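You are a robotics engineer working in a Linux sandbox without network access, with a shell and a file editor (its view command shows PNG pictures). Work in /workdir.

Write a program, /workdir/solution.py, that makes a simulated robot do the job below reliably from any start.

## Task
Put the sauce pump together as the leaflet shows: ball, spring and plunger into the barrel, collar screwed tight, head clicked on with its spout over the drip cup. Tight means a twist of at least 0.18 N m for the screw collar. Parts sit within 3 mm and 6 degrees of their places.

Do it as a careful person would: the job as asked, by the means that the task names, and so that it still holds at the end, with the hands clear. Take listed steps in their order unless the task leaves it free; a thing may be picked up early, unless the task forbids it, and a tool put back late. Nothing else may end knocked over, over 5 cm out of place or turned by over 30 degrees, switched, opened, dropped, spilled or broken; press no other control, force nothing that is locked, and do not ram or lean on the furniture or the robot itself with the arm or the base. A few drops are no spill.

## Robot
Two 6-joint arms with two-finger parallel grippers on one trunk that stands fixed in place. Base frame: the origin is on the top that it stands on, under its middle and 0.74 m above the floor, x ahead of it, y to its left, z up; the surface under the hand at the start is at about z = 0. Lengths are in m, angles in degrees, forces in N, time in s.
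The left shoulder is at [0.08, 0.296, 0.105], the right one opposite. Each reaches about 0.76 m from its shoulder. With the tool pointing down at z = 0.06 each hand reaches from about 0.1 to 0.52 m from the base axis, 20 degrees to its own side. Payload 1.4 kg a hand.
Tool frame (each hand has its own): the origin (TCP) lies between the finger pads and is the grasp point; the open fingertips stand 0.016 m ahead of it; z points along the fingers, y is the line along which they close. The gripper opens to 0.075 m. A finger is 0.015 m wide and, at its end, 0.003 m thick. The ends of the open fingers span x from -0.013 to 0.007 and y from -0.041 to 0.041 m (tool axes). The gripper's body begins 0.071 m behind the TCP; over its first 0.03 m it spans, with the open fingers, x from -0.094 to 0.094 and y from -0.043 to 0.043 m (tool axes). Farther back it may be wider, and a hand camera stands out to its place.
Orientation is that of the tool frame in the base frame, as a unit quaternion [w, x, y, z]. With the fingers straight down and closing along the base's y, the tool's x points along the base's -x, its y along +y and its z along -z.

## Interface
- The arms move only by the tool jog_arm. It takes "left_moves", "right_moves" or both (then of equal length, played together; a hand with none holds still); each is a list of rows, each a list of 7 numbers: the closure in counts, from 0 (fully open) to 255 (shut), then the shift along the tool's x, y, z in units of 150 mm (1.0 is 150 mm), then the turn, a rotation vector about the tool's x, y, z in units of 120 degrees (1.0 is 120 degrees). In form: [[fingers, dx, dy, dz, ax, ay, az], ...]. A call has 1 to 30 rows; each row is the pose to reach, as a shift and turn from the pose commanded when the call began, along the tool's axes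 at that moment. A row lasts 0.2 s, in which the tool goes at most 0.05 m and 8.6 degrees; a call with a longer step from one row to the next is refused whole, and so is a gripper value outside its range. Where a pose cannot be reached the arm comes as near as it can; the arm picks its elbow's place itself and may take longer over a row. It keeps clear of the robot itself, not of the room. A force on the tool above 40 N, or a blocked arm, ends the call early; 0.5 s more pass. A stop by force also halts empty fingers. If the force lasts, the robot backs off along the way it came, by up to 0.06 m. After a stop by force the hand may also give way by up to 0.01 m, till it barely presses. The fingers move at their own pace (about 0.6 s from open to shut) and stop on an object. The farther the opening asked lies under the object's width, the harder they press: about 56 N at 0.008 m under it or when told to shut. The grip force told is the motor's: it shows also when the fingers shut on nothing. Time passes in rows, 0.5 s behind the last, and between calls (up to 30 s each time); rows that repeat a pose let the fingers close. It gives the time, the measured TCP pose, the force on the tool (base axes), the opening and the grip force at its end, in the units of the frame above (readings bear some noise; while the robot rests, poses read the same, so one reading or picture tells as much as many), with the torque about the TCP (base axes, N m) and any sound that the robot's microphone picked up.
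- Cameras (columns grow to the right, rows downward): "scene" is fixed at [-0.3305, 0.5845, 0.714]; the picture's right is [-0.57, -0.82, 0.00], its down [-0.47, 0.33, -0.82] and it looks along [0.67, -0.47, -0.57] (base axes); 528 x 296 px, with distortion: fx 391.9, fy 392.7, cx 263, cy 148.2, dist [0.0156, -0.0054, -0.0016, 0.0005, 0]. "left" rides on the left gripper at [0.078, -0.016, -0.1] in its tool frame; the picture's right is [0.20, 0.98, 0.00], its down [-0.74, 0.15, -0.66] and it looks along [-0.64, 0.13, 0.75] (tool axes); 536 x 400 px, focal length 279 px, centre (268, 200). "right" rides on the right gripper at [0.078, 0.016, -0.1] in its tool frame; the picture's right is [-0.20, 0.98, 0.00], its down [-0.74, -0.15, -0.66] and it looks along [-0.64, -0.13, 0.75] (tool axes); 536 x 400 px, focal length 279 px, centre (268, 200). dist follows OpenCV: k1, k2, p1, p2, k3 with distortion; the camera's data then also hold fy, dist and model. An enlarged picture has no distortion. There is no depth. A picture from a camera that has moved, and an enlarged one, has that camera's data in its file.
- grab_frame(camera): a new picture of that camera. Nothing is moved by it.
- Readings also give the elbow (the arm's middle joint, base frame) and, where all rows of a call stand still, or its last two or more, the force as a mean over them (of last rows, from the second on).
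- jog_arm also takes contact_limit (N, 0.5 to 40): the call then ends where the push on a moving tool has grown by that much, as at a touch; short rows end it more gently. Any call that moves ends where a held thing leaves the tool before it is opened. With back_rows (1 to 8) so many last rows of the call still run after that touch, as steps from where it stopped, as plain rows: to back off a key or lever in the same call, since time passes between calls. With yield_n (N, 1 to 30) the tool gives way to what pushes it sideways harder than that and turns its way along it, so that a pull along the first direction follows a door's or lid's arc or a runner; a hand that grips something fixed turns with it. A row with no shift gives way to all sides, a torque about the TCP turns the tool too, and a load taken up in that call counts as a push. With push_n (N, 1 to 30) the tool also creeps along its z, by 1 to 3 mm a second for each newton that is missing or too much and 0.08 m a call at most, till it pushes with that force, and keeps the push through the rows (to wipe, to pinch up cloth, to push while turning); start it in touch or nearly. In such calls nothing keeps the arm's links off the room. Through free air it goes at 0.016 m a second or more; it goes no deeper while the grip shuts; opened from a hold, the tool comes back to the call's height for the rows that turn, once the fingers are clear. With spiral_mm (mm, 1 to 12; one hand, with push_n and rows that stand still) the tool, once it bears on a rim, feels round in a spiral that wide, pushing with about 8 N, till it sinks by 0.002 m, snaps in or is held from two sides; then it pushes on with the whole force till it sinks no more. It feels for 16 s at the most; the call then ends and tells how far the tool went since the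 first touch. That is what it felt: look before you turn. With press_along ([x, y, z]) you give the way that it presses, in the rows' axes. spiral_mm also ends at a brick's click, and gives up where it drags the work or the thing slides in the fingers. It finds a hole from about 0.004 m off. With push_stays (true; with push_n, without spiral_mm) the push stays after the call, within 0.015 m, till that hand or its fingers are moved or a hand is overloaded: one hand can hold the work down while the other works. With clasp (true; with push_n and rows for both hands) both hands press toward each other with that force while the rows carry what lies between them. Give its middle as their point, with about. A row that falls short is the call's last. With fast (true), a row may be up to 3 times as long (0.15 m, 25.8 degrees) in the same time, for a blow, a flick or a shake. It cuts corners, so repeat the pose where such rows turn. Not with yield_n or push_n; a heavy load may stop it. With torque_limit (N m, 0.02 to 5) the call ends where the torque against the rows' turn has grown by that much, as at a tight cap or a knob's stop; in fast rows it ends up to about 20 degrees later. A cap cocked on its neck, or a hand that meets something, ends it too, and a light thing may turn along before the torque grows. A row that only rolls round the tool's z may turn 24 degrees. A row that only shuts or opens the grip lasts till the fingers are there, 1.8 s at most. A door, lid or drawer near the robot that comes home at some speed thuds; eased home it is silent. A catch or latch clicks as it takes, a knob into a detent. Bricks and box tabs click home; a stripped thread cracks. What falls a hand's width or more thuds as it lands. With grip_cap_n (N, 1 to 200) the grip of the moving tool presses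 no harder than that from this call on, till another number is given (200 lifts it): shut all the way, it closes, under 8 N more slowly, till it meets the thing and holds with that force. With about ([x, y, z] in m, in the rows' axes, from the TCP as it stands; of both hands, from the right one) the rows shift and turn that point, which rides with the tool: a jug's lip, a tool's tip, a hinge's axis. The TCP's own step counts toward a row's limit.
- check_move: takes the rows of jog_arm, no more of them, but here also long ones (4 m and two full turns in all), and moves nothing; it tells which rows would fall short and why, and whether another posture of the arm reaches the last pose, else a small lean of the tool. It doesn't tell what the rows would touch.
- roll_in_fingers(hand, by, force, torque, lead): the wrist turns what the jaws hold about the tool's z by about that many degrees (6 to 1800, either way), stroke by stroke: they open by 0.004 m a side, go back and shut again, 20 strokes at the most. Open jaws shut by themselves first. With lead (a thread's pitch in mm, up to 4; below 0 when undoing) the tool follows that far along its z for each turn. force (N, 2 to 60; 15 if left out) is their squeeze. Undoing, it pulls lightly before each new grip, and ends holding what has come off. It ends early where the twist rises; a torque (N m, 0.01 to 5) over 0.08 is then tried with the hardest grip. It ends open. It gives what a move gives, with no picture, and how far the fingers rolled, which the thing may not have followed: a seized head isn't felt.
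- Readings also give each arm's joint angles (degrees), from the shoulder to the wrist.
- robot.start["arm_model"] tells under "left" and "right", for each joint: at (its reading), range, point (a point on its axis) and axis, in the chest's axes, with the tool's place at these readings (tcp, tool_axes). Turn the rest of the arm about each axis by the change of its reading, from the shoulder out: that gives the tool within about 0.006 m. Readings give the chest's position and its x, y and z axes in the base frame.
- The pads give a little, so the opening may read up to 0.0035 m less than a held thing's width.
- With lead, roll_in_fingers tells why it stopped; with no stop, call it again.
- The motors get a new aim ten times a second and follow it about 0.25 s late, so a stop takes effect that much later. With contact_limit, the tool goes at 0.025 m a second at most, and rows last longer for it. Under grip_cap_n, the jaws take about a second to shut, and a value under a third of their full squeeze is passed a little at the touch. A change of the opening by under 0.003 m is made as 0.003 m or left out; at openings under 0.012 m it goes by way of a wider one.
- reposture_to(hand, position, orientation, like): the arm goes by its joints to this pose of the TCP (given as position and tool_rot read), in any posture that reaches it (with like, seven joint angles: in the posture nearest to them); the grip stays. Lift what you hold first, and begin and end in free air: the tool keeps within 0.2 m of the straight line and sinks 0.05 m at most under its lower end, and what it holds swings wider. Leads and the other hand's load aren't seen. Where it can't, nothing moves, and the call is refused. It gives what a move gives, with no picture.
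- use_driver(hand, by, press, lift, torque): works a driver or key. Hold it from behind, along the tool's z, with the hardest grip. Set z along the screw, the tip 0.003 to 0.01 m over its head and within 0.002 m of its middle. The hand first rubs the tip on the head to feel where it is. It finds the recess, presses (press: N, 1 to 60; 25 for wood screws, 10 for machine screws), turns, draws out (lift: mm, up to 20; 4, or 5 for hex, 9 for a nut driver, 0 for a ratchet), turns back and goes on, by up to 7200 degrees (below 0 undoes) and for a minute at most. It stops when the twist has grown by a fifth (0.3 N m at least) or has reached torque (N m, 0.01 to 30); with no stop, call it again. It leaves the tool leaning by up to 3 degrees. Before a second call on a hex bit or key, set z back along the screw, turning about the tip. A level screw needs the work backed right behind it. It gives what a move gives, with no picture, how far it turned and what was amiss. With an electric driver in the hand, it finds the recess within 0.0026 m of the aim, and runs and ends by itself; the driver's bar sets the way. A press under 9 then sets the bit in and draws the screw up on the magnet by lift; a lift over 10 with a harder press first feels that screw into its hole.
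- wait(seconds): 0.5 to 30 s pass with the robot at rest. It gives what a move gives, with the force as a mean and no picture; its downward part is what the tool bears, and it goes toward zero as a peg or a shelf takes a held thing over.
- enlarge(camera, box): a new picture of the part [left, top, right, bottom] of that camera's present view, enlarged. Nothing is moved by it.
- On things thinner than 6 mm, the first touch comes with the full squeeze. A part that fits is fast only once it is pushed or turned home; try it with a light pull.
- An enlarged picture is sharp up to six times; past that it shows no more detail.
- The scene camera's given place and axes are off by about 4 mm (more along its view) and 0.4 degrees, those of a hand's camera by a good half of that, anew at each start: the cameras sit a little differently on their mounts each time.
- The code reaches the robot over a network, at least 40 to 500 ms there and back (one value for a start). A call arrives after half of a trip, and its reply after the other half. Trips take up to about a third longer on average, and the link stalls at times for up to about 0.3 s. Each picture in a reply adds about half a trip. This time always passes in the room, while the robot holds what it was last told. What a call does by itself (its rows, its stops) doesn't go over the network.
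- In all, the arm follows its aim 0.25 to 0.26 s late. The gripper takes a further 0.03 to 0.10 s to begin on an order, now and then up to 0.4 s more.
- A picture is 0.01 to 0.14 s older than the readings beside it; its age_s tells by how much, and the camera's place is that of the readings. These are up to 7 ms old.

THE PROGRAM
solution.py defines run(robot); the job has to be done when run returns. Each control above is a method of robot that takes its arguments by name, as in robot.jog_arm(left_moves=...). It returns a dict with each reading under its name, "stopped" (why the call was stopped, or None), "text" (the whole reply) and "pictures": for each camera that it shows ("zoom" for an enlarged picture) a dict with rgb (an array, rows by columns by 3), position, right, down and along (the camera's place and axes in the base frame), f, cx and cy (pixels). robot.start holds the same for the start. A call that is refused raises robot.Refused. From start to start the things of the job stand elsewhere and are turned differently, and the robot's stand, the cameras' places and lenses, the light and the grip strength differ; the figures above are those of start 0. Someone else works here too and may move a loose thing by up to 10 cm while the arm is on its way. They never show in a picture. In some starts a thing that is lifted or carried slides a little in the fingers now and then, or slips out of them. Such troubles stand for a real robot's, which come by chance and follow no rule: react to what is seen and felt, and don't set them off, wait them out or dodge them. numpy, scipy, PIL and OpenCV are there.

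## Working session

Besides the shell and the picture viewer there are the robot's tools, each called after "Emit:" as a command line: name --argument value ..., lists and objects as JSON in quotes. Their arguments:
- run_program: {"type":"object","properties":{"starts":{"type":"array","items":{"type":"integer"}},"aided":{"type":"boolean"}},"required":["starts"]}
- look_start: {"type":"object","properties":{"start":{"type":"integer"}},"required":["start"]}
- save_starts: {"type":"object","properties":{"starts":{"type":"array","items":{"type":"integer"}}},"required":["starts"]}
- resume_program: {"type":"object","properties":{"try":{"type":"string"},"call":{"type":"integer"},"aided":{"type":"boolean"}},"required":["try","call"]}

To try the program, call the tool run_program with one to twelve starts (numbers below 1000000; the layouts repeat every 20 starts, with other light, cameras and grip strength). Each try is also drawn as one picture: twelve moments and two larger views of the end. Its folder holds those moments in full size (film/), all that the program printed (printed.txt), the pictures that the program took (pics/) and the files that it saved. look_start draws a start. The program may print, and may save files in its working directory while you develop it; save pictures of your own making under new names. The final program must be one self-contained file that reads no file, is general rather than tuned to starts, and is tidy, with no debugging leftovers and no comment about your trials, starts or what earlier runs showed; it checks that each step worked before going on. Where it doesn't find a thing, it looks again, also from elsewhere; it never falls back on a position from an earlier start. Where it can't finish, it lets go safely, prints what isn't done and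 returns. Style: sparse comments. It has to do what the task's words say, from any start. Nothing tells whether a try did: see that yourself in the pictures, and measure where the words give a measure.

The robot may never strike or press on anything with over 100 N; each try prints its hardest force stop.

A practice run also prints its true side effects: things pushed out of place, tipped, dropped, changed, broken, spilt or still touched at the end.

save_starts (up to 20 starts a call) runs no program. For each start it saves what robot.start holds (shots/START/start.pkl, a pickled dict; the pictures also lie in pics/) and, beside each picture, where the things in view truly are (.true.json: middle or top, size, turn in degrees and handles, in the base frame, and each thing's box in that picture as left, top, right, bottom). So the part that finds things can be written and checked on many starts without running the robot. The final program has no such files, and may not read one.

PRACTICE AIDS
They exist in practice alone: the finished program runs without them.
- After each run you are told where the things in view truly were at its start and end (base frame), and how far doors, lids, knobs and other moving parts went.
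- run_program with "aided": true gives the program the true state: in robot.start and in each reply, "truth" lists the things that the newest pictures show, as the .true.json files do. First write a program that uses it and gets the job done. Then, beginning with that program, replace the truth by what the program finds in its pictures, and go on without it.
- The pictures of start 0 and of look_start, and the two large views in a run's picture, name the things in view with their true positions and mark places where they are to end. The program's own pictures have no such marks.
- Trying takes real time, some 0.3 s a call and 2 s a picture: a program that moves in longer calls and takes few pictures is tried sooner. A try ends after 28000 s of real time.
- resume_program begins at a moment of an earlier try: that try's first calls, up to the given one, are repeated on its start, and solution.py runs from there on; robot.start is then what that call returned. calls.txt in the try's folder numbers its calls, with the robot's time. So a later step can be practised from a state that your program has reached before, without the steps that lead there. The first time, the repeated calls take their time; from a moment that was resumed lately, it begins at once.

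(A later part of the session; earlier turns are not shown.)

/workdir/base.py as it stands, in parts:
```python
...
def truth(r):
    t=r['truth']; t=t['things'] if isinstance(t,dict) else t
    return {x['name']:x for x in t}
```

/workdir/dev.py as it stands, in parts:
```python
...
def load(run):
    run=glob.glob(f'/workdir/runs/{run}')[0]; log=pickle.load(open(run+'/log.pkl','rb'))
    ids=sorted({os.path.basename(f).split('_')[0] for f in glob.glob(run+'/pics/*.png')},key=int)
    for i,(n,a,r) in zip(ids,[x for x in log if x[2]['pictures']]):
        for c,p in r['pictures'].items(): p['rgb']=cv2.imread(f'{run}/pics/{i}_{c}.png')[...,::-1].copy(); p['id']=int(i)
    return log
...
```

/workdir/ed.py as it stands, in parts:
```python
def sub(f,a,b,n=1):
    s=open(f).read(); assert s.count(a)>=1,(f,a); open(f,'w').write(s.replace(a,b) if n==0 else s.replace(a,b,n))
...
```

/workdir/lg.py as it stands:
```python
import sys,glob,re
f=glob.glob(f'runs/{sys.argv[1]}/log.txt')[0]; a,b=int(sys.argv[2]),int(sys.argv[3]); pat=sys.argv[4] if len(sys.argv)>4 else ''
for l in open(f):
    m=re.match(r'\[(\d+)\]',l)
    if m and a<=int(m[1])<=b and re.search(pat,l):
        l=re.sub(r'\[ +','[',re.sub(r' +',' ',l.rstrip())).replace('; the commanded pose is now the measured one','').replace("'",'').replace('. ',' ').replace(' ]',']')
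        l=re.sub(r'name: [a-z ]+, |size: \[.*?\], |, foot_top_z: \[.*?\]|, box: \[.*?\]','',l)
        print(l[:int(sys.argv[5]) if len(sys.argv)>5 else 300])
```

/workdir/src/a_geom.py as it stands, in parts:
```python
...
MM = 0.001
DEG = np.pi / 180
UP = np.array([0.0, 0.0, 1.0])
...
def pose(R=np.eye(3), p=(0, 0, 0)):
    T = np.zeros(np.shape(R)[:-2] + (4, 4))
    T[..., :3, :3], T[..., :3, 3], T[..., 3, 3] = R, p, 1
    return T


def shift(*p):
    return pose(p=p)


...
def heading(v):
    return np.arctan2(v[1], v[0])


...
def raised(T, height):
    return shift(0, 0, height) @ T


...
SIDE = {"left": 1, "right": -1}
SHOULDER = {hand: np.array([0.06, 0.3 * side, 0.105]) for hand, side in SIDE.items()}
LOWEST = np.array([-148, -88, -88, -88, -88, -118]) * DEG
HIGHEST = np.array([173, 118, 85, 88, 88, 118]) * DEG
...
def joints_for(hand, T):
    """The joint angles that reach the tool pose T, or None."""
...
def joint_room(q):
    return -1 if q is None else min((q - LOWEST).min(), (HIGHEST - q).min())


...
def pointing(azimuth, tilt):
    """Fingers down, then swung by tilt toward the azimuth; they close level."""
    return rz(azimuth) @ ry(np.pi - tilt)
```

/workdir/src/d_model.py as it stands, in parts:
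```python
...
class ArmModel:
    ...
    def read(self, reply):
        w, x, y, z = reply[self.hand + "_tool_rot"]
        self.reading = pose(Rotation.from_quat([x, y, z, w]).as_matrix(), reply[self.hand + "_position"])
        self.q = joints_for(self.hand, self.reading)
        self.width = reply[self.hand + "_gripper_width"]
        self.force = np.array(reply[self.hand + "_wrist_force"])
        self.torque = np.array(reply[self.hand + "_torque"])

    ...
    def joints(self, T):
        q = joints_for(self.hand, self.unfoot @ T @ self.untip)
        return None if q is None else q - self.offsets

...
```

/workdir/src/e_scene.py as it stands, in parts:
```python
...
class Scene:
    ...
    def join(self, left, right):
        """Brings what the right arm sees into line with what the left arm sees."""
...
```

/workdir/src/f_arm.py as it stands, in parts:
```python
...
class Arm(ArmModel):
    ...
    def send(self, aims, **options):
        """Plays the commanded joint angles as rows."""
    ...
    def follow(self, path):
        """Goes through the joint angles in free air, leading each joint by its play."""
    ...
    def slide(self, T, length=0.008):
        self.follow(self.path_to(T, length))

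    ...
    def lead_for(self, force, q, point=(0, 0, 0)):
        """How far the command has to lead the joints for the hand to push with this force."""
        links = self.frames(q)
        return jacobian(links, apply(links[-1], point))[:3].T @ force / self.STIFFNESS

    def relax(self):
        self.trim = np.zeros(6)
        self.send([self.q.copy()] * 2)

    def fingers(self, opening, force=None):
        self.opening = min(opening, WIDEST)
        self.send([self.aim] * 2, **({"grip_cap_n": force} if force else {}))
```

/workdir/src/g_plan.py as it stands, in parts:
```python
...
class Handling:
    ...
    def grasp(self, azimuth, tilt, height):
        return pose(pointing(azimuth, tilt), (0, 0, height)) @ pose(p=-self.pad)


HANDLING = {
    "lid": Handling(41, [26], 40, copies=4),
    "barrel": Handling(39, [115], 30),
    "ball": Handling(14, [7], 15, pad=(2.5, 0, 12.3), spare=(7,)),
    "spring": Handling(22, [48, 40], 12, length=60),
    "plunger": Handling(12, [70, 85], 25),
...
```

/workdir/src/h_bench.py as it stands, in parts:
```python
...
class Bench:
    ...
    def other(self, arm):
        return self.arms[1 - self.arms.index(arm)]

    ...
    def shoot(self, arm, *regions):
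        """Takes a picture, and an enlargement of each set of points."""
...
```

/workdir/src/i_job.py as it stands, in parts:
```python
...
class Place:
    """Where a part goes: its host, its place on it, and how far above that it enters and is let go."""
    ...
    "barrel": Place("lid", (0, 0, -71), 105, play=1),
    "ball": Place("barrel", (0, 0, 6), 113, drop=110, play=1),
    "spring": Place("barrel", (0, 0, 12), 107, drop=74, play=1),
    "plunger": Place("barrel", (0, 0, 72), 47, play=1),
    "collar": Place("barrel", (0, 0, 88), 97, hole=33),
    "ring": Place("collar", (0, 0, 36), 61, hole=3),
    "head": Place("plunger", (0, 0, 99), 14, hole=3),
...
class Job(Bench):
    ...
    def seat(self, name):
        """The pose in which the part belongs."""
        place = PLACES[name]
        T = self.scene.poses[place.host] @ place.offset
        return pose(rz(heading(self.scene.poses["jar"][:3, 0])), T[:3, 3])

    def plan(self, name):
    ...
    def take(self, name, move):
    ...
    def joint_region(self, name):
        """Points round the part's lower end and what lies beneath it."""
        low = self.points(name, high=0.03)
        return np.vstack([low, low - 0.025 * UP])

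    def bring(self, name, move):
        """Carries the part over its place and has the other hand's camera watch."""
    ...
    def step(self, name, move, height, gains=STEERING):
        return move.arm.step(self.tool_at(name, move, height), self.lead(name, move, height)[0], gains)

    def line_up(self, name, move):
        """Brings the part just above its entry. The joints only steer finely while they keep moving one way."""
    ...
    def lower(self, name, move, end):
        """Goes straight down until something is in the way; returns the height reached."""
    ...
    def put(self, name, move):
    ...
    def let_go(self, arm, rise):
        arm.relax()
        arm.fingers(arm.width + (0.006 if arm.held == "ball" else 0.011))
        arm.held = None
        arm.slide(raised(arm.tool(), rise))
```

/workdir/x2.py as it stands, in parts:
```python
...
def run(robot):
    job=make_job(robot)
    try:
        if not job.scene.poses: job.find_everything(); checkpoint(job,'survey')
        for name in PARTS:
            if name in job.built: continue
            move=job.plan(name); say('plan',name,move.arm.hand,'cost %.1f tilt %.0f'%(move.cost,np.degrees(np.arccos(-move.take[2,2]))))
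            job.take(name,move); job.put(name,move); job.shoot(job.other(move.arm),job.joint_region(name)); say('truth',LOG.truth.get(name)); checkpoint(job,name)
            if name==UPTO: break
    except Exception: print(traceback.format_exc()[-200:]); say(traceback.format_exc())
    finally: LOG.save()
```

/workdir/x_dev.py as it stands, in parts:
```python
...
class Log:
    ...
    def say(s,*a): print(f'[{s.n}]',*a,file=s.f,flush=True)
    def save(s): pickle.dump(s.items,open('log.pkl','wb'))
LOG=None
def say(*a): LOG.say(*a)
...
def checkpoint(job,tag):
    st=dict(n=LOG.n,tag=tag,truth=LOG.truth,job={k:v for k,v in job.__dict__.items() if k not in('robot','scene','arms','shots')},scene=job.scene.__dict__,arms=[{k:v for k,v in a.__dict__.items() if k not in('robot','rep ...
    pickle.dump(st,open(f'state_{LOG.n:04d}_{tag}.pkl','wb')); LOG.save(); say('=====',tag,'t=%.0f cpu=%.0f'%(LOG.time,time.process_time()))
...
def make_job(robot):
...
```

```bash
cd /workdir; python3 - <<'E'
import pickle
L=pickle.load(open('runs/013_start12/log.pkl','rb'))
for i in [177,180,181,182,185,192,193]:
    print(i,L[i][0],L[i][2].get('time'),[(t['name'].split()[-1],t['centre'],t['yaw'],t['tilt']) for t in L[i][2].get('truth',[]) if any(k in t['name'] for k in ('lid','barrel','ball','jar'))])
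print(L[181][2]['text'])
print(L[182][2]['text'])
E
ls runs/013_start12/film; cat runs/013_start12/printed.txt; sed -n 178,184p runs/013_start12/calls.txt
```

```text
177 jog_arm 302.5 [('jar', [0.255, 0.0, 0.054], -90.0, 0), ('lid', [0.293, 0.0, 0.117], 180.0, 0), ('barrel', [0.294, -0.001, 0.109], -108.0, 0), ('ball', [0.294, -0.001, 0.063], -59.0, 9)]
180 jog_arm 311.3 [('jar', [0.255, 0.0, 0.054], -90.0, 0), ('lid', [0.293, 0.0, 0.117], 180.0, 0), ('barrel', [0.294, -0.001, 0.109], -108.0, 0), ('ball', [0.294, -0.001, 0.063], -59.0, 9)]
181 jog_arm 313.0 [('jar', [0.255, 0.0, 0.054], -90.0, 0), ('lid', [0.293, 0.001, 0.119], -180.0, 2), ('barrel', [0.293, 0.0, 0.11], -101.0, 6), ('ball', [0.294, -0.006, 0.064], 104.0, 94)]
182 jog_arm 316.6 [('jar', [0.255, 0.0, 0.054], -90.0, 0), ('lid', [0.331, -0.021, 0.123], -145.0, 10), ('barrel', [0.327, -0.018, 0.095], -53.0, 10), ('ball', [0.32, -0.014, 0.049], -139.0, 98)]
185 jog_arm 320.6 [('jar', [0.255, 0.0, 0.054], -90.0, 0), ('lid', [0.331, -0.021, 0.123], -145.0, 10), ('barrel', [0.327, -0.018, 0.095], -53.0, 10), ('ball', [0.32, -0.014, 0.049], -139.0, 98)]
192 jog_arm 333.1 [('jar', [0.255, 0.0, 0.054], -90.0, 0), ('lid', [0.331, -0.02, 0.123], -146.0, 10), ('barrel', [0.328, -0.018, 0.095], -54.0, 10), ('ball', [0.321, -0.014, 0.049], -140.0, 98)]
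193 jog_arm 337.3 [('jar', [0.255, 0.0, 0.054], -90.0, 0), ('lid', [0.318, -0.011, 0.125], -134.0, 0), ('barrel', [0.319, -0.011, 0.097], -42.0, 0), ('ball', [0.319, -0.011, 0.05], -147.0, 108)]
time: 313.0
left_position: [0.2488, 0.3269, 0.198]
left_tool_rot: [0.167, -0.061, 0.984, 0.008]
left_wrist_force: [-1.0, -0.1, -1.4]
left_mean force: [-1.06, -0.15, -1.27]
left_torque: [-0.02, -0.03, -0.02]
left_gripper_width: 0.0486
left_grip_force: 0.2
left_joint angles: [-8.5, -22.7, 0.0, 105.4, 78.2, 89.3, -1.2]
left_elbow: [-0.021, 0.2883, 0.349]
right_position: [0.2956, -0.0043, 0.1852]
right_tool_rot: [0.184, -0.351, 0.914, 0.085]
right_wrist_force: [-2.3, -2.4, -1.7]
right_mean force: [-1.64, -2.8, -2.22]
right_torque: [0.07, -0.01, -0.01]
right_gripper_width: 0.0445
right_grip_force: 0.1
right_joint angles: [51.4, 12.7, 0.0, 77.1, 66.9, 92.1, 8.9]
right_elbow: [0.1088, -0.2389, 0.3628]
right joints allow a turn about the tool's z of: [110.0, -130.0]
chest position: [-0.0002, 0.0, 0.1051]
chest axes: [[1.0, 0.0, 0.0], [0.0, 1.0, 0.0], [0.0, 0.0, 1.0]]
time: 316.6
left_position: [0.2489, 0.3269, 0.1982]
left_tool_rot: [0.167, -0.061, 0.984, 0.008]
left_wrist_force: [-0.3, 0.3, -2.0]
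left_torque: [0.01, -0.01, -0.03]
left_gripper_width: 0.0486
left_grip_force: 0.0
left_joint angles: [-8.4, -22.7, 0.0, 105.3, 78.2, 89.3, -1.2]
left_elbow: [-0.021, 0.2883, 0.349]
right_position: [0.3892, -0.1041, 0.0895]
right_tool_rot: [0.209, -0.276, 0.933, 0.098]
right_wrist_force: [5.1, 1.7, 1.0]
right_torque: [-0.05, 0.05, 0.0]
right_gripper_width: 0.0445
right_grip_force: 0.0
right_joint angles: [28.6, 10.4, 0.0, 102.6, 40.9, 84.2, -3.0]
right_elbow: [0.1191, -0.2678, 0.3651]
right joints allow a turn about the tool's z of: [120.0, -120.0]
chest position: [-0.0002, 0.0, 0.1051]
chest axes: [[1.0, 0.0, 0.0], [0.0, 1.0, 0.0], [0.0, 0.0, 1.0]]
00_0s.png
01_20s.png
02_48s.png
03_69s.png
04_131s.png
05_157s.png
06_198s.png
07_232s.png
08_292s.png
09_348s.png
10_435s.png
11_504s.png
178 303.0 s grab_frame
179 303.5 s enlarge
180 311.3 s jog_arm
181 313.0 s jog_arm
182 316.6 s jog_arm
183 317.0 s grab_frame
184 317.7 s enlarge
```

```bash
cd /workdir; cat ed.py build.py; python3 - <<'E'
from ed import *
sub('src/i_job.py','"ball": Place("barrel", (0, 0, 6), 113, drop=110, play=1)','"ball": Place("barrel", (0, 0, 6), 117, drop=117, play=1.5)')
sub('src/a_geom.py','LOWEST = np.array([-148, -88, -88, -88, -88, -118]) * DEG','LOWEST = np.array([-148, -88, -55, -88, -88, -118]) * DEG')
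E
cat > u20.py <<'E'
import os; os.environ['OPENBLAS_NUM_THREADS']='1'
import glob,pickle,sys
exec(''.join(open(f).read()+'\n\n' for f in sorted(glob.glob('src/*.py'))))
for jar in [(0.293,0),(0.308,0.049),(0.355,0.02),(0.355,-0.03),(0.29,0.06)]:
  for hand in SIDE:
    b=heading(np.array([*jar,0])-SHOULDER[hand]); out=[]
    for tilt in (0,5,10,15,20,25,30,40,50):
        ok=[a for a in range(-180,180,5) if all(joint_room(joints_for(hand,pose(pointing(b+a*DEG,tilt*DEG),(*jar,z))@pose(p=(0.002,0,-0.008))))>2.5*DEG for z in (0.145,0.16))]
        out.append(f'{tilt}:{(min(ok),max(ok)) if ok else None}')
    print(jar,hand,*out)
E
python3 u20.py
```

```text
def sub(f,a,b,n=1):
    s=open(f).read(); assert s.count(a)>=1,(f,a); open(f,'w').write(s.replace(a,b) if n==0 else s.replace(a,b,n))
def cut(f,a,b,new):
    s=open(f).read(); i=s.index(a); j=s.index(b,i+1) if b else len(s); open(f,'w').write(s[:i]+new+s[j:])
import glob,sys,base64,zlib
def source(upto='z'):
    return ''.join(open(f).read() for f in sorted(glob.glob('/workdir/src/*.py')) if f.split('/')[-1][0]<=upto)
if __name__=='__main__':
    s=source().rstrip()+'\n'
    for extra in sys.argv[1:]:
        if extra.endswith('.pkl'): s+='\nSTATE=%r\n'%base64.b64encode(zlib.compress(open(extra,'rb').read())); print(extra)
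        else: s+='\n\n'+open(extra).read()
    open('/workdir/solution.py','w').write(s); print(len(s.splitlines()),'lines')
(0.293, 0) left 0:None 5:None 10:(-45, 45) 15:(-65, 65) 20:(-70, 70) 25:(-70, 70) 30:(-75, 75) 40:(-75, 75) 50:(-75, 75)
(0.293, 0) right 0:None 5:None 10:(-45, 45) 15:(-65, 65) 20:(-70, 70) 25:(-70, 70) 30:(-75, 75) 40:(-75, 75) 50:(-75, 75)
(0.308, 0.049) left 0:None 5:None 10:(-65, 65) 15:(-75, 75) 20:(-75, 75) 25:(-75, 75) 30:(-75, 75) 40:(-75, 75) 50:(-75, 75)
(0.308, 0.049) right 0:None 5:None 10:None 15:(-35, 35) 20:(-55, 55) 25:(-60, 60) 30:(-65, 65) 40:(-70, 70) 50:(-70, 70)
(0.355, 0.02) left 0:None 5:None 10:None 15:(-50, 50) 20:(-60, 60) 25:(-65, 65) 30:(-70, 70) 40:(-70, 70) 50:(-70, 70)
(0.355, 0.02) right 0:None 5:None 10:None 15:(-25, 25) 20:(-50, 50) 25:(-60, 60) 30:(-65, 65) 40:(-70, 70) 50:(-70, 70)
(0.355, -0.03) left 0:None 5:None 10:None 15:(-5, 5) 20:(-45, 45) 25:(-55, 55) 30:(-65, 65) 40:(-70, 70) 50:(-70, 70)
(0.355, -0.03) right 0:None 5:None 10:(-5, 5) 15:(-55, 55) 20:(-65, 65) 25:(-70, 70) 30:(-70, 70) 40:(-75, 75) 50:(-75, 75)
(0.29, 0.06) left 0:None 5:(-55, 55) 10:(-75, 75) 15:(-75, 75) 20:(-80, 80) 25:(-80, 80) 30:(-80, 80) 40:(-75, 75) 50:(-75, 75)
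(0.29, 0.06) right 0:None 5:None 10:None 15:(-35, 35) 20:(-55, 55) 25:(-60, 60) 30:(-65, 65) 40:(-70, 70) 50:(-70, 70)
```

```bash
cd /workdir; cat > x3.py <<'E'
def tr(*names): return ' '.join(f"{n}{LOG.truth[n]['centre']}y{LOG.truth[n]['yaw']}t{LOG.truth[n]['tilt']}" for n in names)
def run(robot):
    job=make_job(robot)
    try:
        arm=job.arms[1]; scene=job.scene; h=HANDLING['collar']
        arm.relax(); arm.fingers(0.072); arm.held=None
        centre=scene.poses['lid'][:3,3].copy(); z=scene.poses['collar'][2,3]
        b=heading(centre-SHOULDER[arm.hand]); tilt=28*DEG
        def tool(a,z,tilt=tilt): return shift(*centre[:2],z)@h.grasp(b+a*DEG,tilt,0.026)
        arm.slide(tool(0,z))
        for k in range(14):
            arm.follow([arm.joints(tool(a,z)) for a in np.linspace(0 if k==0 else -50,55,16)])
            arm.slide(tool(52,z)); arm.step(tool(50,z),h.pad)
            arm.fingers(0,15)
            for a0 in (50,25,0,-25):
                qs=[arm.joints(tool(a,z)) for a in np.linspace(a0,a0-25,5)[1:]]
                arm.send([q+arm.lead_for(-4*UP,q) for q in qs])
            say('stroke',k,tr('collar','lid','jar','plunger'),arm.reply.get('heard'))
            z=LOG.truth['collar']['centre'][2]-0.018
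            t=abs(arm.torque[2])
            arm.relax(); arm.fingers(0.072)
            checkpoint(job,'stroke')
            if t>0.25: break
    except Exception: print(traceback.format_exc()[-200:]); say(traceback.format_exc())
    finally: LOG.save()
E
python3 build.py x_dev.py x3.py runs/013_start9/state_0325_collar_on.pkl
```

```text
runs/013_start9/state_0325_collar_on.pkl
1669 lines
```

Emit:
resume_program --try "013_start9" --call 325 --aided true

```text
start 9: the program ran to its end; ended at 708 s after 113 calls; force stops 0; side effects: none; picture: runs/014_start9/film.png
truly, at the start (base frame, m): sauce pump jar middle [0.269, 0.049, 0.054], turned -91.0 degrees; square pump lid middle [0.189, 0.212, 0.026], turned -162.0 degrees; pump barrel middle [0.365, 0.21, 0.069], turned -161.0 degrees; pump spring middle [0.346, -0.189, 0.039], turned -13.0 degrees; pump plunger middle [0.324, 0.273, 0.078], turned -92.0 degrees; portion ring middle [0.386, -0.126, 0.012], turned 159.0 degrees; drip cup middle [0.175, -0.09, 0.024], turned 76.0 degrees; screw collar middle [0.27, -0.098, 0.027], turned -90.0 degrees; spout head middle [0.266, -0.21, 0.016], turned 148.0 degrees; sauce pump leaflet middle [0.545, 0.353, 0.133], turned -90.0 degrees; left pump board middle [0.263, 0.233, 0.02], turned -92.0 degrees; right pump board middle [0.265, -0.14, 0.016], turned -90.0 degrees; napkin middle [0.349, -0.529, 0.021], its own corners [[0.47, -0.515, 0.001], [0.412, -0.596, 0.001], [0.216, -0.547, 0.001], [0.371, -0.435, 0.015]], 26% lying open
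truly, at the end (base frame, m): sauce pump jar middle [0.269, 0.049, 0.054], turned -91.0 degrees; square pump lid middle [0.307, 0.048, 0.117], turned 178.0 degrees; pump barrel middle [0.307, 0.049, 0.089], turned 176.0 degrees; pump plunger middle [0.307, 0.049, 0.157], turned -139.0 degrees; portion ring middle [0.386, -0.126, 0.012], turned 159.0 degrees; drip cup middle [0.175, -0.09, 0.024], turned 76.0 degrees; screw collar middle [0.307, 0.048, 0.137], turned -85.0 degrees; spout head middle [0.266, -0.21, 0.016], turned 148.0 degrees; left pump board middle [0.263, 0.233, 0.02], turned -92.0 degrees; right pump board middle [0.265, -0.14, 0.016], turned -90.0 degrees; sauce pump leaflet middle [0.545, 0.353, 0.133], turned -90.0 degrees
```

```bash
cd /workdir; python3 lg.py 014_start9 325 440 'stroke [0-9]' 200; python3 lg.py 014_start9 395 440 '' 160 | grep -v miss
```

```text
[336] stroke 0 collar[0.307, 0.049, 0.146]y-175.0t0 lid[0.307, 0.049, 0.117]y179.0t0 jar[0.269, 0.049, 0.054]y-91.0t0 plunger[0.307, 0.05, 0.157]y-138.0t0 None
[346] stroke 1 collar[0.307, 0.049, 0.145]y85.0t0 lid[0.307, 0.049, 0.117]y179.0t0 jar[0.269, 0.049, 0.054]y-91.0t0 plunger[0.308, 0.05, 0.157]y-138.0t0 None
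[356] stroke 2 collar[0.307, 0.049, 0.144]y-13.0t0 lid[0.307, 0.049, 0.117]y179.0t0 jar[0.269, 0.049, 0.054]y-91.0t0 plunger[0.308, 0.049, 0.157]y-138.0t0 None
[366] stroke 3 collar[0.307, 0.049, 0.143]y-113.0t0 lid[0.307, 0.048, 0.117]y178.0t0 jar[0.269, 0.049, 0.054]y-91.0t0 plunger[0.307, 0.049, 0.157]y-139.0t0 None
[376] stroke 4 collar[0.307, 0.048, 0.142]y149.0t0 lid[0.307, 0.048, 0.117]y178.0t0 jar[0.269, 0.049, 0.054]y-91.0t0 plunger[0.308, 0.049, 0.157]y-139.0t0 None
[386] stroke 5 collar[0.307, 0.049, 0.142]y49.0t0 lid[0.307, 0.049, 0.117]y178.0t0 jar[0.269, 0.049, 0.054]y-91.0t0 plunger[0.307, 0.049, 0.157]y-139.0t0 None
[396] stroke 6 collar[0.307, 0.049, 0.141]y-51.0t0 lid[0.307, 0.049, 0.117]y178.0t0 jar[0.269, 0.049, 0.054]y-91.0t0 plunger[0.307, 0.049, 0.157]y-139.0t0 None
[406] stroke 7 collar[0.308, 0.049, 0.14]y-150.0t0 lid[0.308, 0.049, 0.117]y179.0t0 jar[0.269, 0.049, 0.054]y-91.0t0 plunger[0.308, 0.049, 0.157]y-139.0t0 None
[416] stroke 8 collar[0.307, 0.049, 0.139]y112.0t0 lid[0.307, 0.049, 0.117]y178.0t0 jar[0.269, 0.049, 0.054]y-91.0t0 plunger[0.307, 0.049, 0.157]y-139.0t0 None
[426] stroke 9 collar[0.307, 0.049, 0.138]y13.0t0 lid[0.307, 0.049, 0.117]y179.0t0 jar[0.269, 0.049, 0.054]y-91.0t0 plunger[0.307, 0.049, 0.157]y-139.0t0 None
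[436] stroke 10 collar[0.307, 0.048, 0.137]y-85.0t0 lid[0.307, 0.048, 0.117]y178.0t0 jar[0.269, 0.049, 0.054]y-91.0t0 plunger[0.307, 0.049, 0.157]y-139.0t0 None
[395] r 4 at [305.3 47.4 154.1] F [-0.7 -1.9 0.6] M [-2 -0.4 0.7] w 52.5 g 10
[396] r 4 at [304.6 49.1 153.9] F [-1.3 -3.7 0.2] M [0 -0.7 0.7] w 52.5 g 10
[396] stroke 6 collar[0.307, 0.049, 0.141]y-51.0t0 lid[0.307, 0.049, 0.117]y178.0t0 jar[0.269, 0.049, 0.054]y-91.0t0 plunger[0.307, 0.049, 0.157]y-139.0t0 None
[397] r 2 at [305.5 48.3 154.4] F [0 0.3 0] M [0.1 -0.3 -0.3] w 52.5 g 10
[398] r 2 at [305.8 48.4 153.9] F [1 1.8 1.3] M [-0.6 -0.2 -0.2] w 72.4 g 0
[398] ===== stroke t=634 cpu=1
[399] r 16 at [309.9 43.4 158] F [-1.5 -0.4 -0.6] M [-0.6 -0.5 0] w 72.4 g 0
[400] r 1 at [310.2 46.6 154.6] F [2.3 1.3 0.8] M [0.3 0.5 0.2] w 72.4 g 0
[401] r 1 at [309.9 44.2 152.9] F [2.8 2.3 1.5] M [-0.4 0.4 0.1] w 72.4 g 0
[402] r 2 at [310.7 43.9 151.7] F [1.9 1.8 0.7] M [0 -0.3 -0.2] w 52.2 g 15 {grip_cap_n: 15}
[403] r 4 at [308.8 43.8 151.2] F [1.3 0.3 3.8] M [0 -2.8 0.9] w 52.2 g 15
[404] r 4 at [306 45 151.2] F [1.3 1.4 5.2] M [-0.4 -0.1 0.7] w 52.2 g 15
[405] r 4 at [304.3 46.6 150.8] F [-2.6 -2.3 -0.3] M [-1 -1.4 0.9] w 52.2 g 15
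[406] r 4 at [303.4 49.2 150.4] F [-0.3 -2.1 0.6] M [-1.9 0.3 0.8] w 52.2 g 15
[406] stroke 7 collar[0.308, 0.049, 0.14]y-150.0t0 lid[0.308, 0.049, 0.117]y179.0t0 jar[0.269, 0.049, 0.054]y-91.0t0 plunger[0.308, 0.049, 0.157]y-139.0t0 None
[407] r 2 at [304.4 48.5 150.7] F [0.1 -1.6 -0.2] M [0.6 -0.6 0.5] w 52.2 g 15
[408] r 2 at [304.4 48.6 150.8] F [0.5 -0.4 -0.2] M [-0.4 0.1 0.2] w 72.1 g 0
[408] ===== stroke t=652 cpu=1
[409] r 16 at [311.5 43.1 153.6] F [-2.3 -2.7 -2] M [-0.1 -0.6 -0.5] w 72.1 g 0
[410] r 1 at [311.2 46.1 151.9] F [3.8 3.2 2.6] M [-0.2 0.2 0.4] w 72.1 g 0
[411] r 1 at [311.2 44.7 153.8] F [2.1 2 2.3] M [0.1 0 0.5] w 72.1 g 0
[412] r 2 at [310.8 43.8 153.7] F [2.9 2.8 1.7] M [-1.6 1.3 0.3] w 50.4 g 13 {grip_cap_n: 15}
[413] r 4 at [308 43.6 152.9] F [3 2.7 6.1] M [-0.6 0.8 1] w 50.4 g 12
[414] r 4 at [305.5 44.6 152.9] F [1.7 0.5 6.1] M [-0.4 0.4 0.6] w 50.4 g 12
[415] r 4 at [303.9 46.4 152.5] F [-0.4 1.2 3.4] M [-1.1 -1.2 0.7] w 50.4 g 12
[416] r 4 at [302.9 48.8 152] F [-0.7 -3.3 0.5] M [-0.9 -0.7 0.3] w 50.4 g 12
[416] stroke 8 collar[0.307, 0.049, 0.139]y112.0t0 lid[0.307, 0.049, 0.117]y178.0t0 jar[0.269, 0.049, 0.054]y-91.0t0 plunger[0.307, 0.049, 0.157]y-139.0t0 None
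[417] r 2 at [303.9 48.1 152.5] F [1.6 2.1 1.4] M [-0.9 0.2 0] w 50.4 g 12
[418] r 2 at [303.9 48.1 152.5] F [1.6 2 1] M [-0.6 0.2 0] w 72.4 g 0
[418] ===== stroke t=671 cpu=1
[419] r 16 at [312.4 43.5 155.6] F [-4.6 -3.9 -3] M [-0.1 -0.3 -0.6] w 72.4 g 0
[420] r 1 at [311.7 45.8 151.6] F [2.1 1 0.2] M [0.2 0 0.5] w 72.4 g 0
[421] r 1 at [309.8 44.4 153.7] F [0.1 -0.5 -0.1] M [0.2 -0.1 0.4] w 72.4 g 0
[422] r 2 at [309.8 44.7 153.4] F [0.9 0.6 0.6] M [0.5 0.6 0.5] w 51.4 g 15 {grip_cap_n: 15}
[423] r 4 at [308.5 44.3 152.9] F [1.2 1.7 4.4] M [-1 -2 0.4] w 51.4 g 15
[424] r 4 at [305.7 45.3 152.6] F [0.5 -0.3 3.4] M [-0.2 0.3 1] w 51.4 g 15
[425] r 4 at [304.7 46.7 152.5] F [-1.2 -2.7 0.3] M [-1.8 -1.7 0.7] w 51.4 g 14
[426] r 4 at [303.3 48.9 152] F [0.1 -1.1 2.7] M [-2.5 0.1 0.8] w 51.4 g 14
[426] stroke 9 collar[0.307, 0.049, 0.138]y13.0t0 lid[0.307, 0.049, 0.117]y179.0t0 jar[0.269, 0.049, 0.054]y-91.0t0 plunger[0.307, 0.049, 0.157]y-139.0t0 None
[427] r 2 at [303.9 48.9 152.6] F [2.7 2.8 2.3] M [-1.6 0.9 0.4] w 51.4 g 14
[428] r 2 at [303.8 48.8 152.7] F [2.3 1.9 1.5] M [-0.3 0.5 0.4] w 72.4 g 0
[428] ===== stroke t=689 cpu=1
[429] r 16 at [310.8 43.5 155.5] F [-1.9 -2.8 -2.6] M [-0.4 -0.5 -0.7] w 72.4 g 0
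[430] r 1 at [311.1 46.3 150.7] F [0.4 -0.2 -0.1] M [0 -0.1 0] w 72.4 g 0
[431] r 1 at [309.9 44.6 151] F [3.4 2.7 2.1] M [-0.3 -0.1 0.6] w 72.4 g 0
[432] r 2 at [309.9 44.6 151] F [-0.4 0.7 0] M [0.6 0.1 0.1] w 52.2 g 15 {grip_cap_n: 15}
[433] r 4 at [308.1 44.3 150.3] F [0.6 0.9 5] M [0.3 -2.5 0.4] w 52.2 g 15
[434] r 4 at [306.3 45.2 150] F [-0.3 0.4 2.6] M [-0.9 -1.9 0.7] w 52.2 g 15
[435] r 4 at [304.3 46.7 149.4] F [-1.5 -3.2 0.4] M [0.1 -1.3 0.5] w 52.2 g 15
[436] r 4 at [303.2 48.8 149.3] F [-0.2 -6 -0.2] M [3.4 -0.6 4] w 52.2 g 15
[436] stroke 10 collar[0.307, 0.048, 0.137]y-85.0t0 lid[0.307, 0.048, 0.117]y178.0t0 jar[0.269, 0.049, 0.054]y-91.0t0 plunger[0.307, 0.049, 0.157]y-139.0t0 None
[437] r 2 at [303.9 48.3 150.2] F [0.5 -0.4 0.3] M [0.2 0.5 -0.2] w 52.2 g 14
[438] r 2 at [303.6 48.2 150.2] F [-0.4 -0.2 -1] M [-0.2 0 -0.2] w 72.1 g 0
[438] ===== stroke t=708 cpu=1
```

```bash
cd /workdir; cat > x4.py <<'E'
def tr(*names): return ' '.join(f"{n}{LOG.truth[n]['centre']}y{LOG.truth[n]['yaw']}t{LOG.truth[n]['tilt']}" for n in names)
def run(robot):
    job=make_job(robot)
    try:
        arm=job.arms[1]; scene=job.scene; h=HANDLING['collar']
        centre=scene.poses['lid'][:3,3].copy(); z=0.119
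        b=heading(centre-SHOULDER[arm.hand]); tilt=28*DEG
        def tool(a,z,tilt=tilt): return shift(*centre[:2],z)@h.grasp(b+a*DEG,tilt,0.026)
        for grip in (15,30,55):
            arm.follow([arm.joints(tool(a,z)) for a in np.linspace(-30 if grip>15 else -50,35,16)])
            arm.slide(tool(32,z)); arm.step(tool(30,z),h.pad)
            arm.fingers(0,grip)
            for a in range(25,-31,-5):
                q=arm.joints(tool(a,z))
                arm.send([q+arm.lead_for(-4*UP,q)])
                say('stroke',grip,a,'az %.1f'%np.degrees(heading(arm.tool()[:3,1])),arm.torque*10,arm.force,tr('collar','lid','jar'),arm.reply.get('heard'))
            arm.relax(); arm.fingers(0.072)
    except Exception: print(traceback.format_exc()[-200:]); say(traceback.format_exc())
    finally: LOG.save()
E
python3 build.py x_dev.py x4.py runs/014_start9/state_0438_stroke.pkl
```

```text
runs/014_start9/state_0438_stroke.pkl
1663 lines
```

Emit:
resume_program --try "014_start9" --call 438 --aided true

```text
start 9: the program ran to its end; ended at 784 s after 54 calls; force stops 0; side effects: none; picture: runs/015_start9/film.png
truly, at the start (base frame, m): sauce pump jar middle [0.269, 0.049, 0.054], turned -91.0 degrees; square pump lid middle [0.189, 0.212, 0.026], turned -162.0 degrees; pump barrel middle [0.365, 0.21, 0.069], turned -161.0 degrees; pump spring middle [0.346, -0.189, 0.039], turned -13.0 degrees; pump plunger middle [0.324, 0.273, 0.078], turned -92.0 degrees; portion ring middle [0.386, -0.126, 0.012], turned 159.0 degrees; drip cup middle [0.175, -0.09, 0.024], turned 76.0 degrees; screw collar middle [0.27, -0.098, 0.027], turned -90.0 degrees; spout head middle [0.266, -0.21, 0.016], turned 148.0 degrees; sauce pump leaflet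 middle [0.545, 0.353, 0.133], turned -90.0 degrees; left pump board middle [0.263, 0.233, 0.02], turned -92.0 degrees; right pump board middle [0.265, -0.14, 0.016], turned -90.0 degrees; napkin middle [0.349, -0.529, 0.021], its own corners [[0.47, -0.515, 0.001], [0.412, -0.596, 0.001], [0.216, -0.547, 0.001], [0.371, -0.435, 0.015]], 26% lying open
truly, at the end (base frame, m): sauce pump jar middle [0.261, 0.059, 0.054], turned -115.0 degrees; square pump lid middle [0.295, 0.043, 0.117], turned 154.0 degrees; pump barrel middle [0.295, 0.044, 0.088], turned 150.0 degrees; pump plunger middle [0.295, 0.044, 0.157], turned -166.0 degrees; portion ring middle [0.386, -0.126, 0.012], turned 159.0 degrees; drip cup middle [0.175, -0.09, 0.024], turned 76.0 degrees; screw collar middle [0.295, 0.043, 0.137], turned -126.0 degrees; spout head middle [0.266, -0.21, 0.016], turned 148.0 degrees; right pump board middle [0.265, -0.14, 0.016], turned -90.0 degrees; left pump board middle [0.265, 0.239, 0.02], turned -94.0 degrees; sauce pump leaflet middle [0.545, 0.353, 0.133], turned -90.0 degrees
```

```bash
cd /workdir; python3 lg.py 015_start9 325 540 'stroke [0-9]' 200
```

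```text
[443] stroke 15 25 az 172.0 [1.1 -0.4 5.4] [-0.6 -0.6 3.3] collar[0.307, 0.048, 0.137]y-87.0t0 lid[0.307, 0.048, 0.117]y178.0t0 jar[0.269, 0.049, 0.054]y-91.0t0 None
[444] stroke 15 20 az 168.3 [0.3 -0.3 6.5] [2 -0.3 4.7] collar[0.307, 0.048, 0.137]y-89.0t0 lid[0.307, 0.048, 0.117]y178.0t0 jar[0.269, 0.049, 0.054]y-91.0t0 None
[445] stroke 15 15 az 163.2 [0.7 -1 6.7] [0.3 -1.8 4.9] collar[0.307, 0.048, 0.137]y-90.0t0 lid[0.307, 0.048, 0.117]y178.0t0 jar[0.269, 0.049, 0.054]y-91.0t0 None
[446] stroke 15 10 az 157.9 [0 2 5.5] [3 0.8 3.4] collar[0.307, 0.048, 0.137]y-90.0t0 lid[0.307, 0.048, 0.117]y178.0t0 jar[0.269, 0.049, 0.054]y-91.0t0 None
[447] stroke 15 5 az 151.6 [-0.4 1 3.1] [2.4 0.5 3.8] collar[0.307, 0.048, 0.137]y-90.0t0 lid[0.307, 0.048, 0.117]y178.0t0 jar[0.269, 0.049, 0.054]y-91.0t0 None
[448] stroke 15 0 az 145.8 [0.4 1.4 2.7] [1.6 0.1 2.7] collar[0.307, 0.048, 0.137]y-90.0t0 lid[0.307, 0.048, 0.117]y178.0t0 jar[0.269, 0.049, 0.054]y-91.0t0 None
[449] stroke 15 -5 az 142.6 [0.2 1 5.3] [1.9 1.5 3.1] collar[0.307, 0.048, 0.137]y-90.0t0 lid[0.307, 0.048, 0.117]y178.0t0 jar[0.269, 0.049, 0.054]y-91.0t0 None
[450] stroke 15 -10 az 138.8 [1.6 1.1 8] [2.9 -0.3 4.3] collar[0.307, 0.048, 0.137]y-90.0t0 lid[0.307, 0.048, 0.117]y178.0t0 jar[0.269, 0.049, 0.054]y-91.0t0 None
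[451] stroke 15 -15 az 134.0 [-0.4 -0.4 6.9] [2.1 -2.2 1.9] collar[0.307, 0.048, 0.137]y-91.0t0 lid[0.307, 0.048, 0.117]y178.0t0 jar[0.269, 0.049, 0.054]y-91.0t0 None
[452] stroke 15 -20 az 128.1 [-0.3 -0.5 5.5] [-0.3 -2.6 0.5] collar[0.307, 0.048, 0.137]y-91.0t0 lid[0.307, 0.048, 0.117]y178.0t0 jar[0.269, 0.049, 0.054]y-91.0t0 None
[453] stroke 15 -25 az 122.7 [-0.5 -0.1 5.5] [0.2 -2.9 0.8] collar[0.307, 0.048, 0.137]y-92.0t0 lid[0.307, 0.048, 0.117]y178.0t0 jar[0.269, 0.049, 0.054]y-91.0t0 None
[454] stroke 15 -30 az 116.9 [1.3 1.8 4] [1.6 -1.3 2.8] collar[0.307, 0.048, 0.137]y-92.0t0 lid[0.307, 0.048, 0.117]y178.0t0 jar[0.269, 0.049, 0.054]y-91.0t0 None
[461] stroke 30 25 az 173.0 [0.7 4.4 7.8] [4.3 0.6 7] collar[0.307, 0.048, 0.137]y-92.0t0 lid[0.307, 0.048, 0.117]y178.0t0 jar[0.269, 0.049, 0.054]y-91.0t0 None
[462] stroke 30 20 az 169.5 [-0.4 3.1 9.6] [4.9 -0.6 6.2] collar[0.307, 0.048, 0.137]y-92.0t0 lid[0.307, 0.048, 0.117]y178.0t0 jar[0.269, 0.049, 0.054]y-91.0t0 None
[463] stroke 30 15 az 164.9 [-1.5 2.1 11.7] [1.7 -1.1 2] collar[0.307, 0.048, 0.137]y-94.0t0 lid[0.307, 0.048, 0.117]y178.0t0 jar[0.269, 0.049, 0.054]y-91.0t0 None
[464] stroke 30 10 az 159.1 [-1 0 7.6] [2.4 0.9 3.2] collar[0.307, 0.048, 0.137]y-94.0t0 lid[0.307, 0.048, 0.117]y178.0t0 jar[0.269, 0.049, 0.054]y-91.0t0 None
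[465] stroke 30 5 az 151.8 [-1.4 -0.7 2.8] [3.4 2.5 5.4] collar[0.307, 0.048, 0.137]y-94.0t0 lid[0.307, 0.048, 0.117]y178.0t0 jar[0.269, 0.049, 0.054]y-91.0t0 None
[466] stroke 30 0 az 146.8 [-0.5 0.3 3.6] [2.3 1.6 2.6] collar[0.307, 0.048, 0.137]y-94.0t0 lid[0.307, 0.048, 0.117]y178.0t0 jar[0.269, 0.049, 0.054]y-91.0t0 None
[467] stroke 30 -5 az 142.7 [0.4 -0.2 6.2] [2.9 -0.4 3.1] collar[0.307, 0.048, 0.137]y-94.0t0 lid[0.307, 0.048, 0.117]y178.0t0 jar[0.269, 0.049, 0.054]y-91.0t0 None
[468] stroke 30 -10 az 138.4 [1.4 1.4 8.7] [2.7 -1.2 0] collar[0.307, 0.048, 0.137]y-94.0t0 lid[0.307, 0.048, 0.117]y178.0t0 jar[0.269, 0.049, 0.054]y-91.0t0 None
[469] stroke 30 -15 az 134.2 [0.3 0.3 9.1] [0.8 -2.6 0.1] collar[0.307, 0.048, 0.137]y-94.0t0 lid[0.307, 0.048, 0.117]y178.0t0 jar[0.269, 0.049, 0.054]y-91.0t0 None
[470] stroke 30 -20 az 130.1 [1.8 1.8 12.1] [5.4 -0.7 1] collar[0.307, 0.048, 0.137]y-95.0t0 lid[0.307, 0.048, 0.117]y178.0t0 jar[0.269, 0.049, 0.054]y-91.0t0 None
[471] stroke 30 -25 az 120.7 [-1.4 0.1 3.1] [3.4 0.7 0.9] collar[0.307, 0.048, 0.138]y-95.0t0 lid[0.307, 0.048, 0.117]y178.0t0 jar[0.269, 0.049, 0.054]y-91.0t0 None
[472] stroke 30 -30 az 115.5 [1.3 1 4.2] [2 -2.2 0.3] collar[0.307, 0.048, 0.138]y-95.0t0 lid[0.307, 0.048, 0.117]y178.0t0 jar[0.269, 0.049, 0.054]y-91.0t0 None
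[479] stroke 55 25 az 173.3 [1.7 3 8.8] [3.3 -2.3 6.5] collar[0.307, 0.048, 0.137]y-95.0t0 lid[0.307, 0.048, 0.117]y178.0t0 jar[0.269, 0.049, 0.054]y-91.0t0 None
[480] stroke 55 20 az 171.6 [1.1 5.2 14.5] [5 -1.6 7] collar[0.307, 0.048, 0.138]y-96.0t1 lid[0.307, 0.048, 0.118]y178.0t1 jar[0.269, 0.049, 0.054]y-91.0t0 None
[481] stroke 55 15 az 167.9 [1.4 4.8 17.6] [5.5 -2 7.8] collar[0.306, 0.048, 0.139]y-100.0t1 lid[0.306, 0.048, 0.118]y177.0t1 jar[0.268, 0.05, 0.054]y-92.0t0 None
[482] stroke 55 10 az 164.3 [1.3 2.3 17] [3.1 -1.7 6.4] collar[0.304, 0.048, 0.139]y-103.0t1 lid[0.305, 0.048, 0.118]y174.0t1 jar[0.267, 0.051, 0.054]y-95.0t0 None
[483] stroke 55 5 az 159.6 [1.2 0.9 17] [1.6 -1.4 4.2] collar[0.303, 0.048, 0.139]y-107.0t1 lid[0.303, 0.048, 0.118]y170.0t1 jar[0.265, 0.054, 0.054]y-99.0t0 None
[484] stroke 55 0 az 154.7 [1.2 2.6 18.7] [3.9 -2 6.2] collar[0.301, 0.049, 0.139]y-112.0t1 lid[0.301, 0.049, 0.118]y166.0t1 jar[0.264, 0.057, 0.054]y-103.0t0 None
[485] stroke 55 -5 az 150.3 [0.5 0.9 18.2] [2 -3.8 3.9] collar[0.3, 0.048, 0.138]y-115.0t1 lid[0.3, 0.048, 0.118]y164.0t1 jar[0.264, 0.058, 0.054]y-105.0t0 None
[486] stroke 55 -10 az 145.8 [0.1 1.7 18.5] [2.6 -2.6 2.8] collar[0.299, 0.047, 0.138]y-118.0t1 lid[0.299, 0.047, 0.118]y161.0t1 jar[0.263, 0.059, 0.054]y-108.0t0 None
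[487] stroke 55 -15 az 141.2 [-1.3 2.1 19.7] [0.5 -3.2 2.5] collar[0.298, 0.047, 0.138]y-120.0t1 lid[0.298, 0.046, 0.118]y160.0t1 jar[0.263, 0.059, 0.054]y-109.0t0 None
[488] stroke 55 -20 az 136.0 [-0.9 2.3 18.8] [0.4 -5.2 1.8] collar[0.296, 0.045, 0.139]y-123.0t1 lid[0.297, 0.045, 0.118]y157.0t1 jar[0.262, 0.059, 0.054]y-112.0t0 None
[489] stroke 55 -25 az 129.1 [0.8 2.1 16] [1.1 -4.5 1.1] collar[0.295, 0.044, 0.139]y-125.0t1 lid[0.296, 0.044, 0.118]y156.0t1 jar[0.261, 0.059, 0.054]y-114.0t0 None
[490] stroke 55 -30 az 125.0 [2.9 2.2 19.4] [2 -6.4 3.3] collar[0.294, 0.044, 0.139]y-126.0t1 lid[0.295, 0.043, 0.118]y154.0t1 jar[0.261, 0.059, 0.054]y-115.0t0 None
```

```bash
cd /workdir; python3 - <<'E'
from ed import *
sub('src/i_job.py','"collar": Place("barrel", (0, 0, 88), 97, hole=33)','"collar": Place("barrel", (0, 0, 90), 95, hole=33)')
sub('src/i_job.py','"ring": Place("collar", (0, 0, 36), 61, hole=3)','"ring": Place("collar", (0, 0, 36), 59, drop=6, hole=3)')
E
cat > x5.py <<'E'
def tr(*names): return ' '.join(f"{n}{LOG.truth[n]['centre']}y{LOG.truth[n]['yaw']}t{LOG.truth[n]['tilt']}" for n in names)
def run(robot):
    job=make_job(robot)
    try:
        arm=job.arms[1]; scene=job.scene
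        if 'collar' not in job.built:
            scene.poses['collar']=job.seat('collar'); job.built.append('collar')
            arm.slide(raised(arm.tool(),0.07))
        for name in ('ring','head','cup'):
            if name in job.built: continue
            move=job.plan(name); arm=move.arm; say('plan',name,move.arm.hand,'cost %.1f tilt %.0f'%(move.cost,np.degrees(np.arccos(-move.take[2,2]))))
            job.take(name,move)
            if name=='head':
                job.bring(name,move); job.line_up(name,move)
                job.lower(name,move,8*MM)
                for h in range(4,-100,-4):
                    m=job.step(name,move,h*MM,np.array([0.1,0.1,0,0,0,0]))
                    say('stroke',h,m*1000,arm.force,tr('head','plunger'),arm.reply.get('heard'))
                    if arm.force[2]>30 or arm.reply.get('heard'): break
                checkpoint(job,'pressed')
                for h in range(h,0,8):
                    m=job.step(name,move,h*MM,np.array([0.1,0.1,0,0,0,0]))
                    say('stroke',h,m*1000,arm.force,tr('head','plunger'),arm.reply.get('heard'))
                job.let_go(arm,0.03); scene.poses[name]=job.seat(name); job.built.append(name)
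            else: job.put(name,move)
            job.shoot(job.other(move.arm),job.joint_region(name)); say('truth',LOG.truth.get(name)); checkpoint(job,name)
    except Exception: print(traceback.format_exc()[-200:]); say(traceback.format_exc())
    finally: LOG.save()
E
python3 build.py x_dev.py x5.py runs/014_start9/state_0438_stroke.pkl
```

```text
runs/014_start9/state_0438_stroke.pkl
1672 lines
```

Emit:
resume_program --try "014_start9" --call 438 --aided true

```text
start 9: the program ran to its end; ended at 708 s after 0 calls; force stops 0; side effects: none; picture: runs/016_start9/film.png
truly, at the start (base frame, m): sauce pump jar middle [0.269, 0.049, 0.054], turned -91.0 degrees; square pump lid middle [0.189, 0.212, 0.026], turned -162.0 degrees; pump barrel middle [0.365, 0.21, 0.069], turned -161.0 degrees; pump spring middle [0.346, -0.189, 0.039], turned -13.0 degrees; pump plunger middle [0.324, 0.273, 0.078], turned -92.0 degrees; portion ring middle [0.386, -0.126, 0.012], turned 159.0 degrees; drip cup middle [0.175, -0.09, 0.024], turned 76.0 degrees; screw collar middle [0.27, -0.098, 0.027], turned -90.0 degrees; spout head middle [0.266, -0.21, 0.016], turned 148.0 degrees; sauce pump leaflet middle [0.545, 0.353, 0.133], turned -90.0 degrees; left pump board middle [0.263, 0.233, 0.02], turned -92.0 degrees; right pump board middle [0.265, -0.14, 0.016], turned -90.0 degrees; napkin middle [0.349, -0.529, 0.021], its own corners [[0.47, -0.515, 0.001], [0.412, -0.596, 0.001], [0.216, -0.547, 0.001], [0.371, -0.435, 0.015]], 26% lying open
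truly, at the end (base frame, m): sauce pump jar middle [0.269, 0.049, 0.054], turned -91.0 degrees; square pump lid middle [0.307, 0.048, 0.117], turned 178.0 degrees; pump barrel middle [0.307, 0.049, 0.089], turned 176.0 degrees; pump plunger middle [0.307, 0.049, 0.157], turned -139.0 degrees; portion ring middle [0.386, -0.126, 0.012], turned 159.0 degrees; drip cup middle [0.175, -0.09, 0.024], turned 76.0 degrees; screw collar middle [0.307, 0.048, 0.137], turned -85.0 degrees; spout head middle [0.266, -0.21, 0.016], turned 148.0 degrees; left pump board middle [0.263, 0.233, 0.02], turned -92.0 degrees; right pump board middle [0.265, -0.14, 0.016], turned -90.0 degrees; sauce pump leaflet middle [0.545, 0.353, 0.133], turned -90.0 degrees
o(T, length))
                ~~~~~~~~~~~~^^^^^^^^^^^
  File "solution.py", line 1088, in path_to
    raise Setback(f"the {self.hand} arm cannot reach")
<run_path>.Setback: the right arm cannot reach
```

```bash
cd /workdir; python3 lg.py 016_start9 325 740 'stroke [-0-9]|adjust|plan|reached|truth|=====|heard|stop' 200
```

```text
(no output)
```

```bash
cd /workdir; python3 - <<'E'
from ed import *
sub('x5.py',"            arm.slide(raised(arm.tool(),0.07))\n","""            b=heading(scene.poses['lid'][:3,3]-SHOULDER[arm.hand])
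            arm.follow([arm.joints(scene.poses['collar']@HANDLING['collar'].grasp(b+a*DEG,28*DEG,0.026)) for a in range(-50,1,5)])
            arm.slide(arm.tool()@shift(0,0,-0.05))
""")
E
python3 build.py x_dev.py x5.py runs/014_start9/state_0438_stroke.pkl
```

```text
runs/014_start9/state_0438_stroke.pkl
1674 lines
```

Emit:
resume_program --try "014_start9" --call 438 --aided true

```text
start 9: the program ran to its end; ended at 708 s after 0 calls; force stops 0; side effects: none; picture: runs/017_start9/film.png
truly, at the start (base frame, m): sauce pump jar middle [0.269, 0.049, 0.054], turned -91.0 degrees; square pump lid middle [0.189, 0.212, 0.026], turned -162.0 degrees; pump barrel middle [0.365, 0.21, 0.069], turned -161.0 degrees; pump spring middle [0.346, -0.189, 0.039], turned -13.0 degrees; pump plunger middle [0.324, 0.273, 0.078], turned -92.0 degrees; portion ring middle [0.386, -0.126, 0.012], turned 159.0 degrees; drip cup middle [0.175, -0.09, 0.024], turned 76.0 degrees; screw collar middle [0.27, -0.098, 0.027], turned -90.0 degrees; spout head middle [0.266, -0.21, 0.016], turned 148.0 degrees; sauce pump leaflet middle [0.545, 0.353, 0.133], turned -90.0 degrees; left pump board middle [0.263, 0.233, 0.02], turned -92.0 degrees; right pump board middle [0.265, -0.14, 0.016], turned -90.0 degrees; napkin middle [0.349, -0.529, 0.021], its own corners [[0.47, -0.515, 0.001], [0.412, -0.596, 0.001], [0.216, -0.547, 0.001], [0.371, -0.435, 0.015]], 26% lying open
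truly, at the end (base frame, m): sauce pump jar middle [0.269, 0.049, 0.054], turned -91.0 degrees; square pump lid middle [0.307, 0.048, 0.117], turned 178.0 degrees; pump barrel middle [0.307, 0.049, 0.089], turned 176.0 degrees; pump plunger middle [0.307, 0.049, 0.157], turned -139.0 degrees; portion ring middle [0.386, -0.126, 0.012], turned 159.0 degrees; drip cup middle [0.175, -0.09, 0.024], turned 76.0 degrees; screw collar middle [0.307, 0.048, 0.137], turned -85.0 degrees; spout head middle [0.266, -0.21, 0.016], turned 148.0 degrees; left pump board middle [0.263, 0.233, 0.02], turned -92.0 degrees; right pump board middle [0.265, -0.14, 0.016], turned -90.0 degrees; sauce pump leaflet middle [0.545, 0.353, 0.133], turned -90.0 degrees
  self.trim = np.clip(self.trim + 3 * (q - previous), -self.PLAY, self.PLAY)
                                         ~~^~~~~~~~~~
TypeError: unsupported operand type(s) for -: 'NoneType' and 'float'
```

```bash
cd /workdir; python3 lg.py 017_start9 325 740 'stroke [-0-9]|adjust|plan|reached|truth|=====|heard|stop' 170
```

```text
(no output)
```

```bash
cd /workdir; python3 - <<'E'
from ed import *
sub('x5.py',"arm.joints(scene.poses['collar']@","arm.joints(shift(*scene.poses['collar'][:3,3])@")
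E
python3 build.py x_dev.py x5.py runs/014_start9/state_0438_stroke.pkl
```

```text
runs/014_start9/state_0438_stroke.pkl
1674 lines
```

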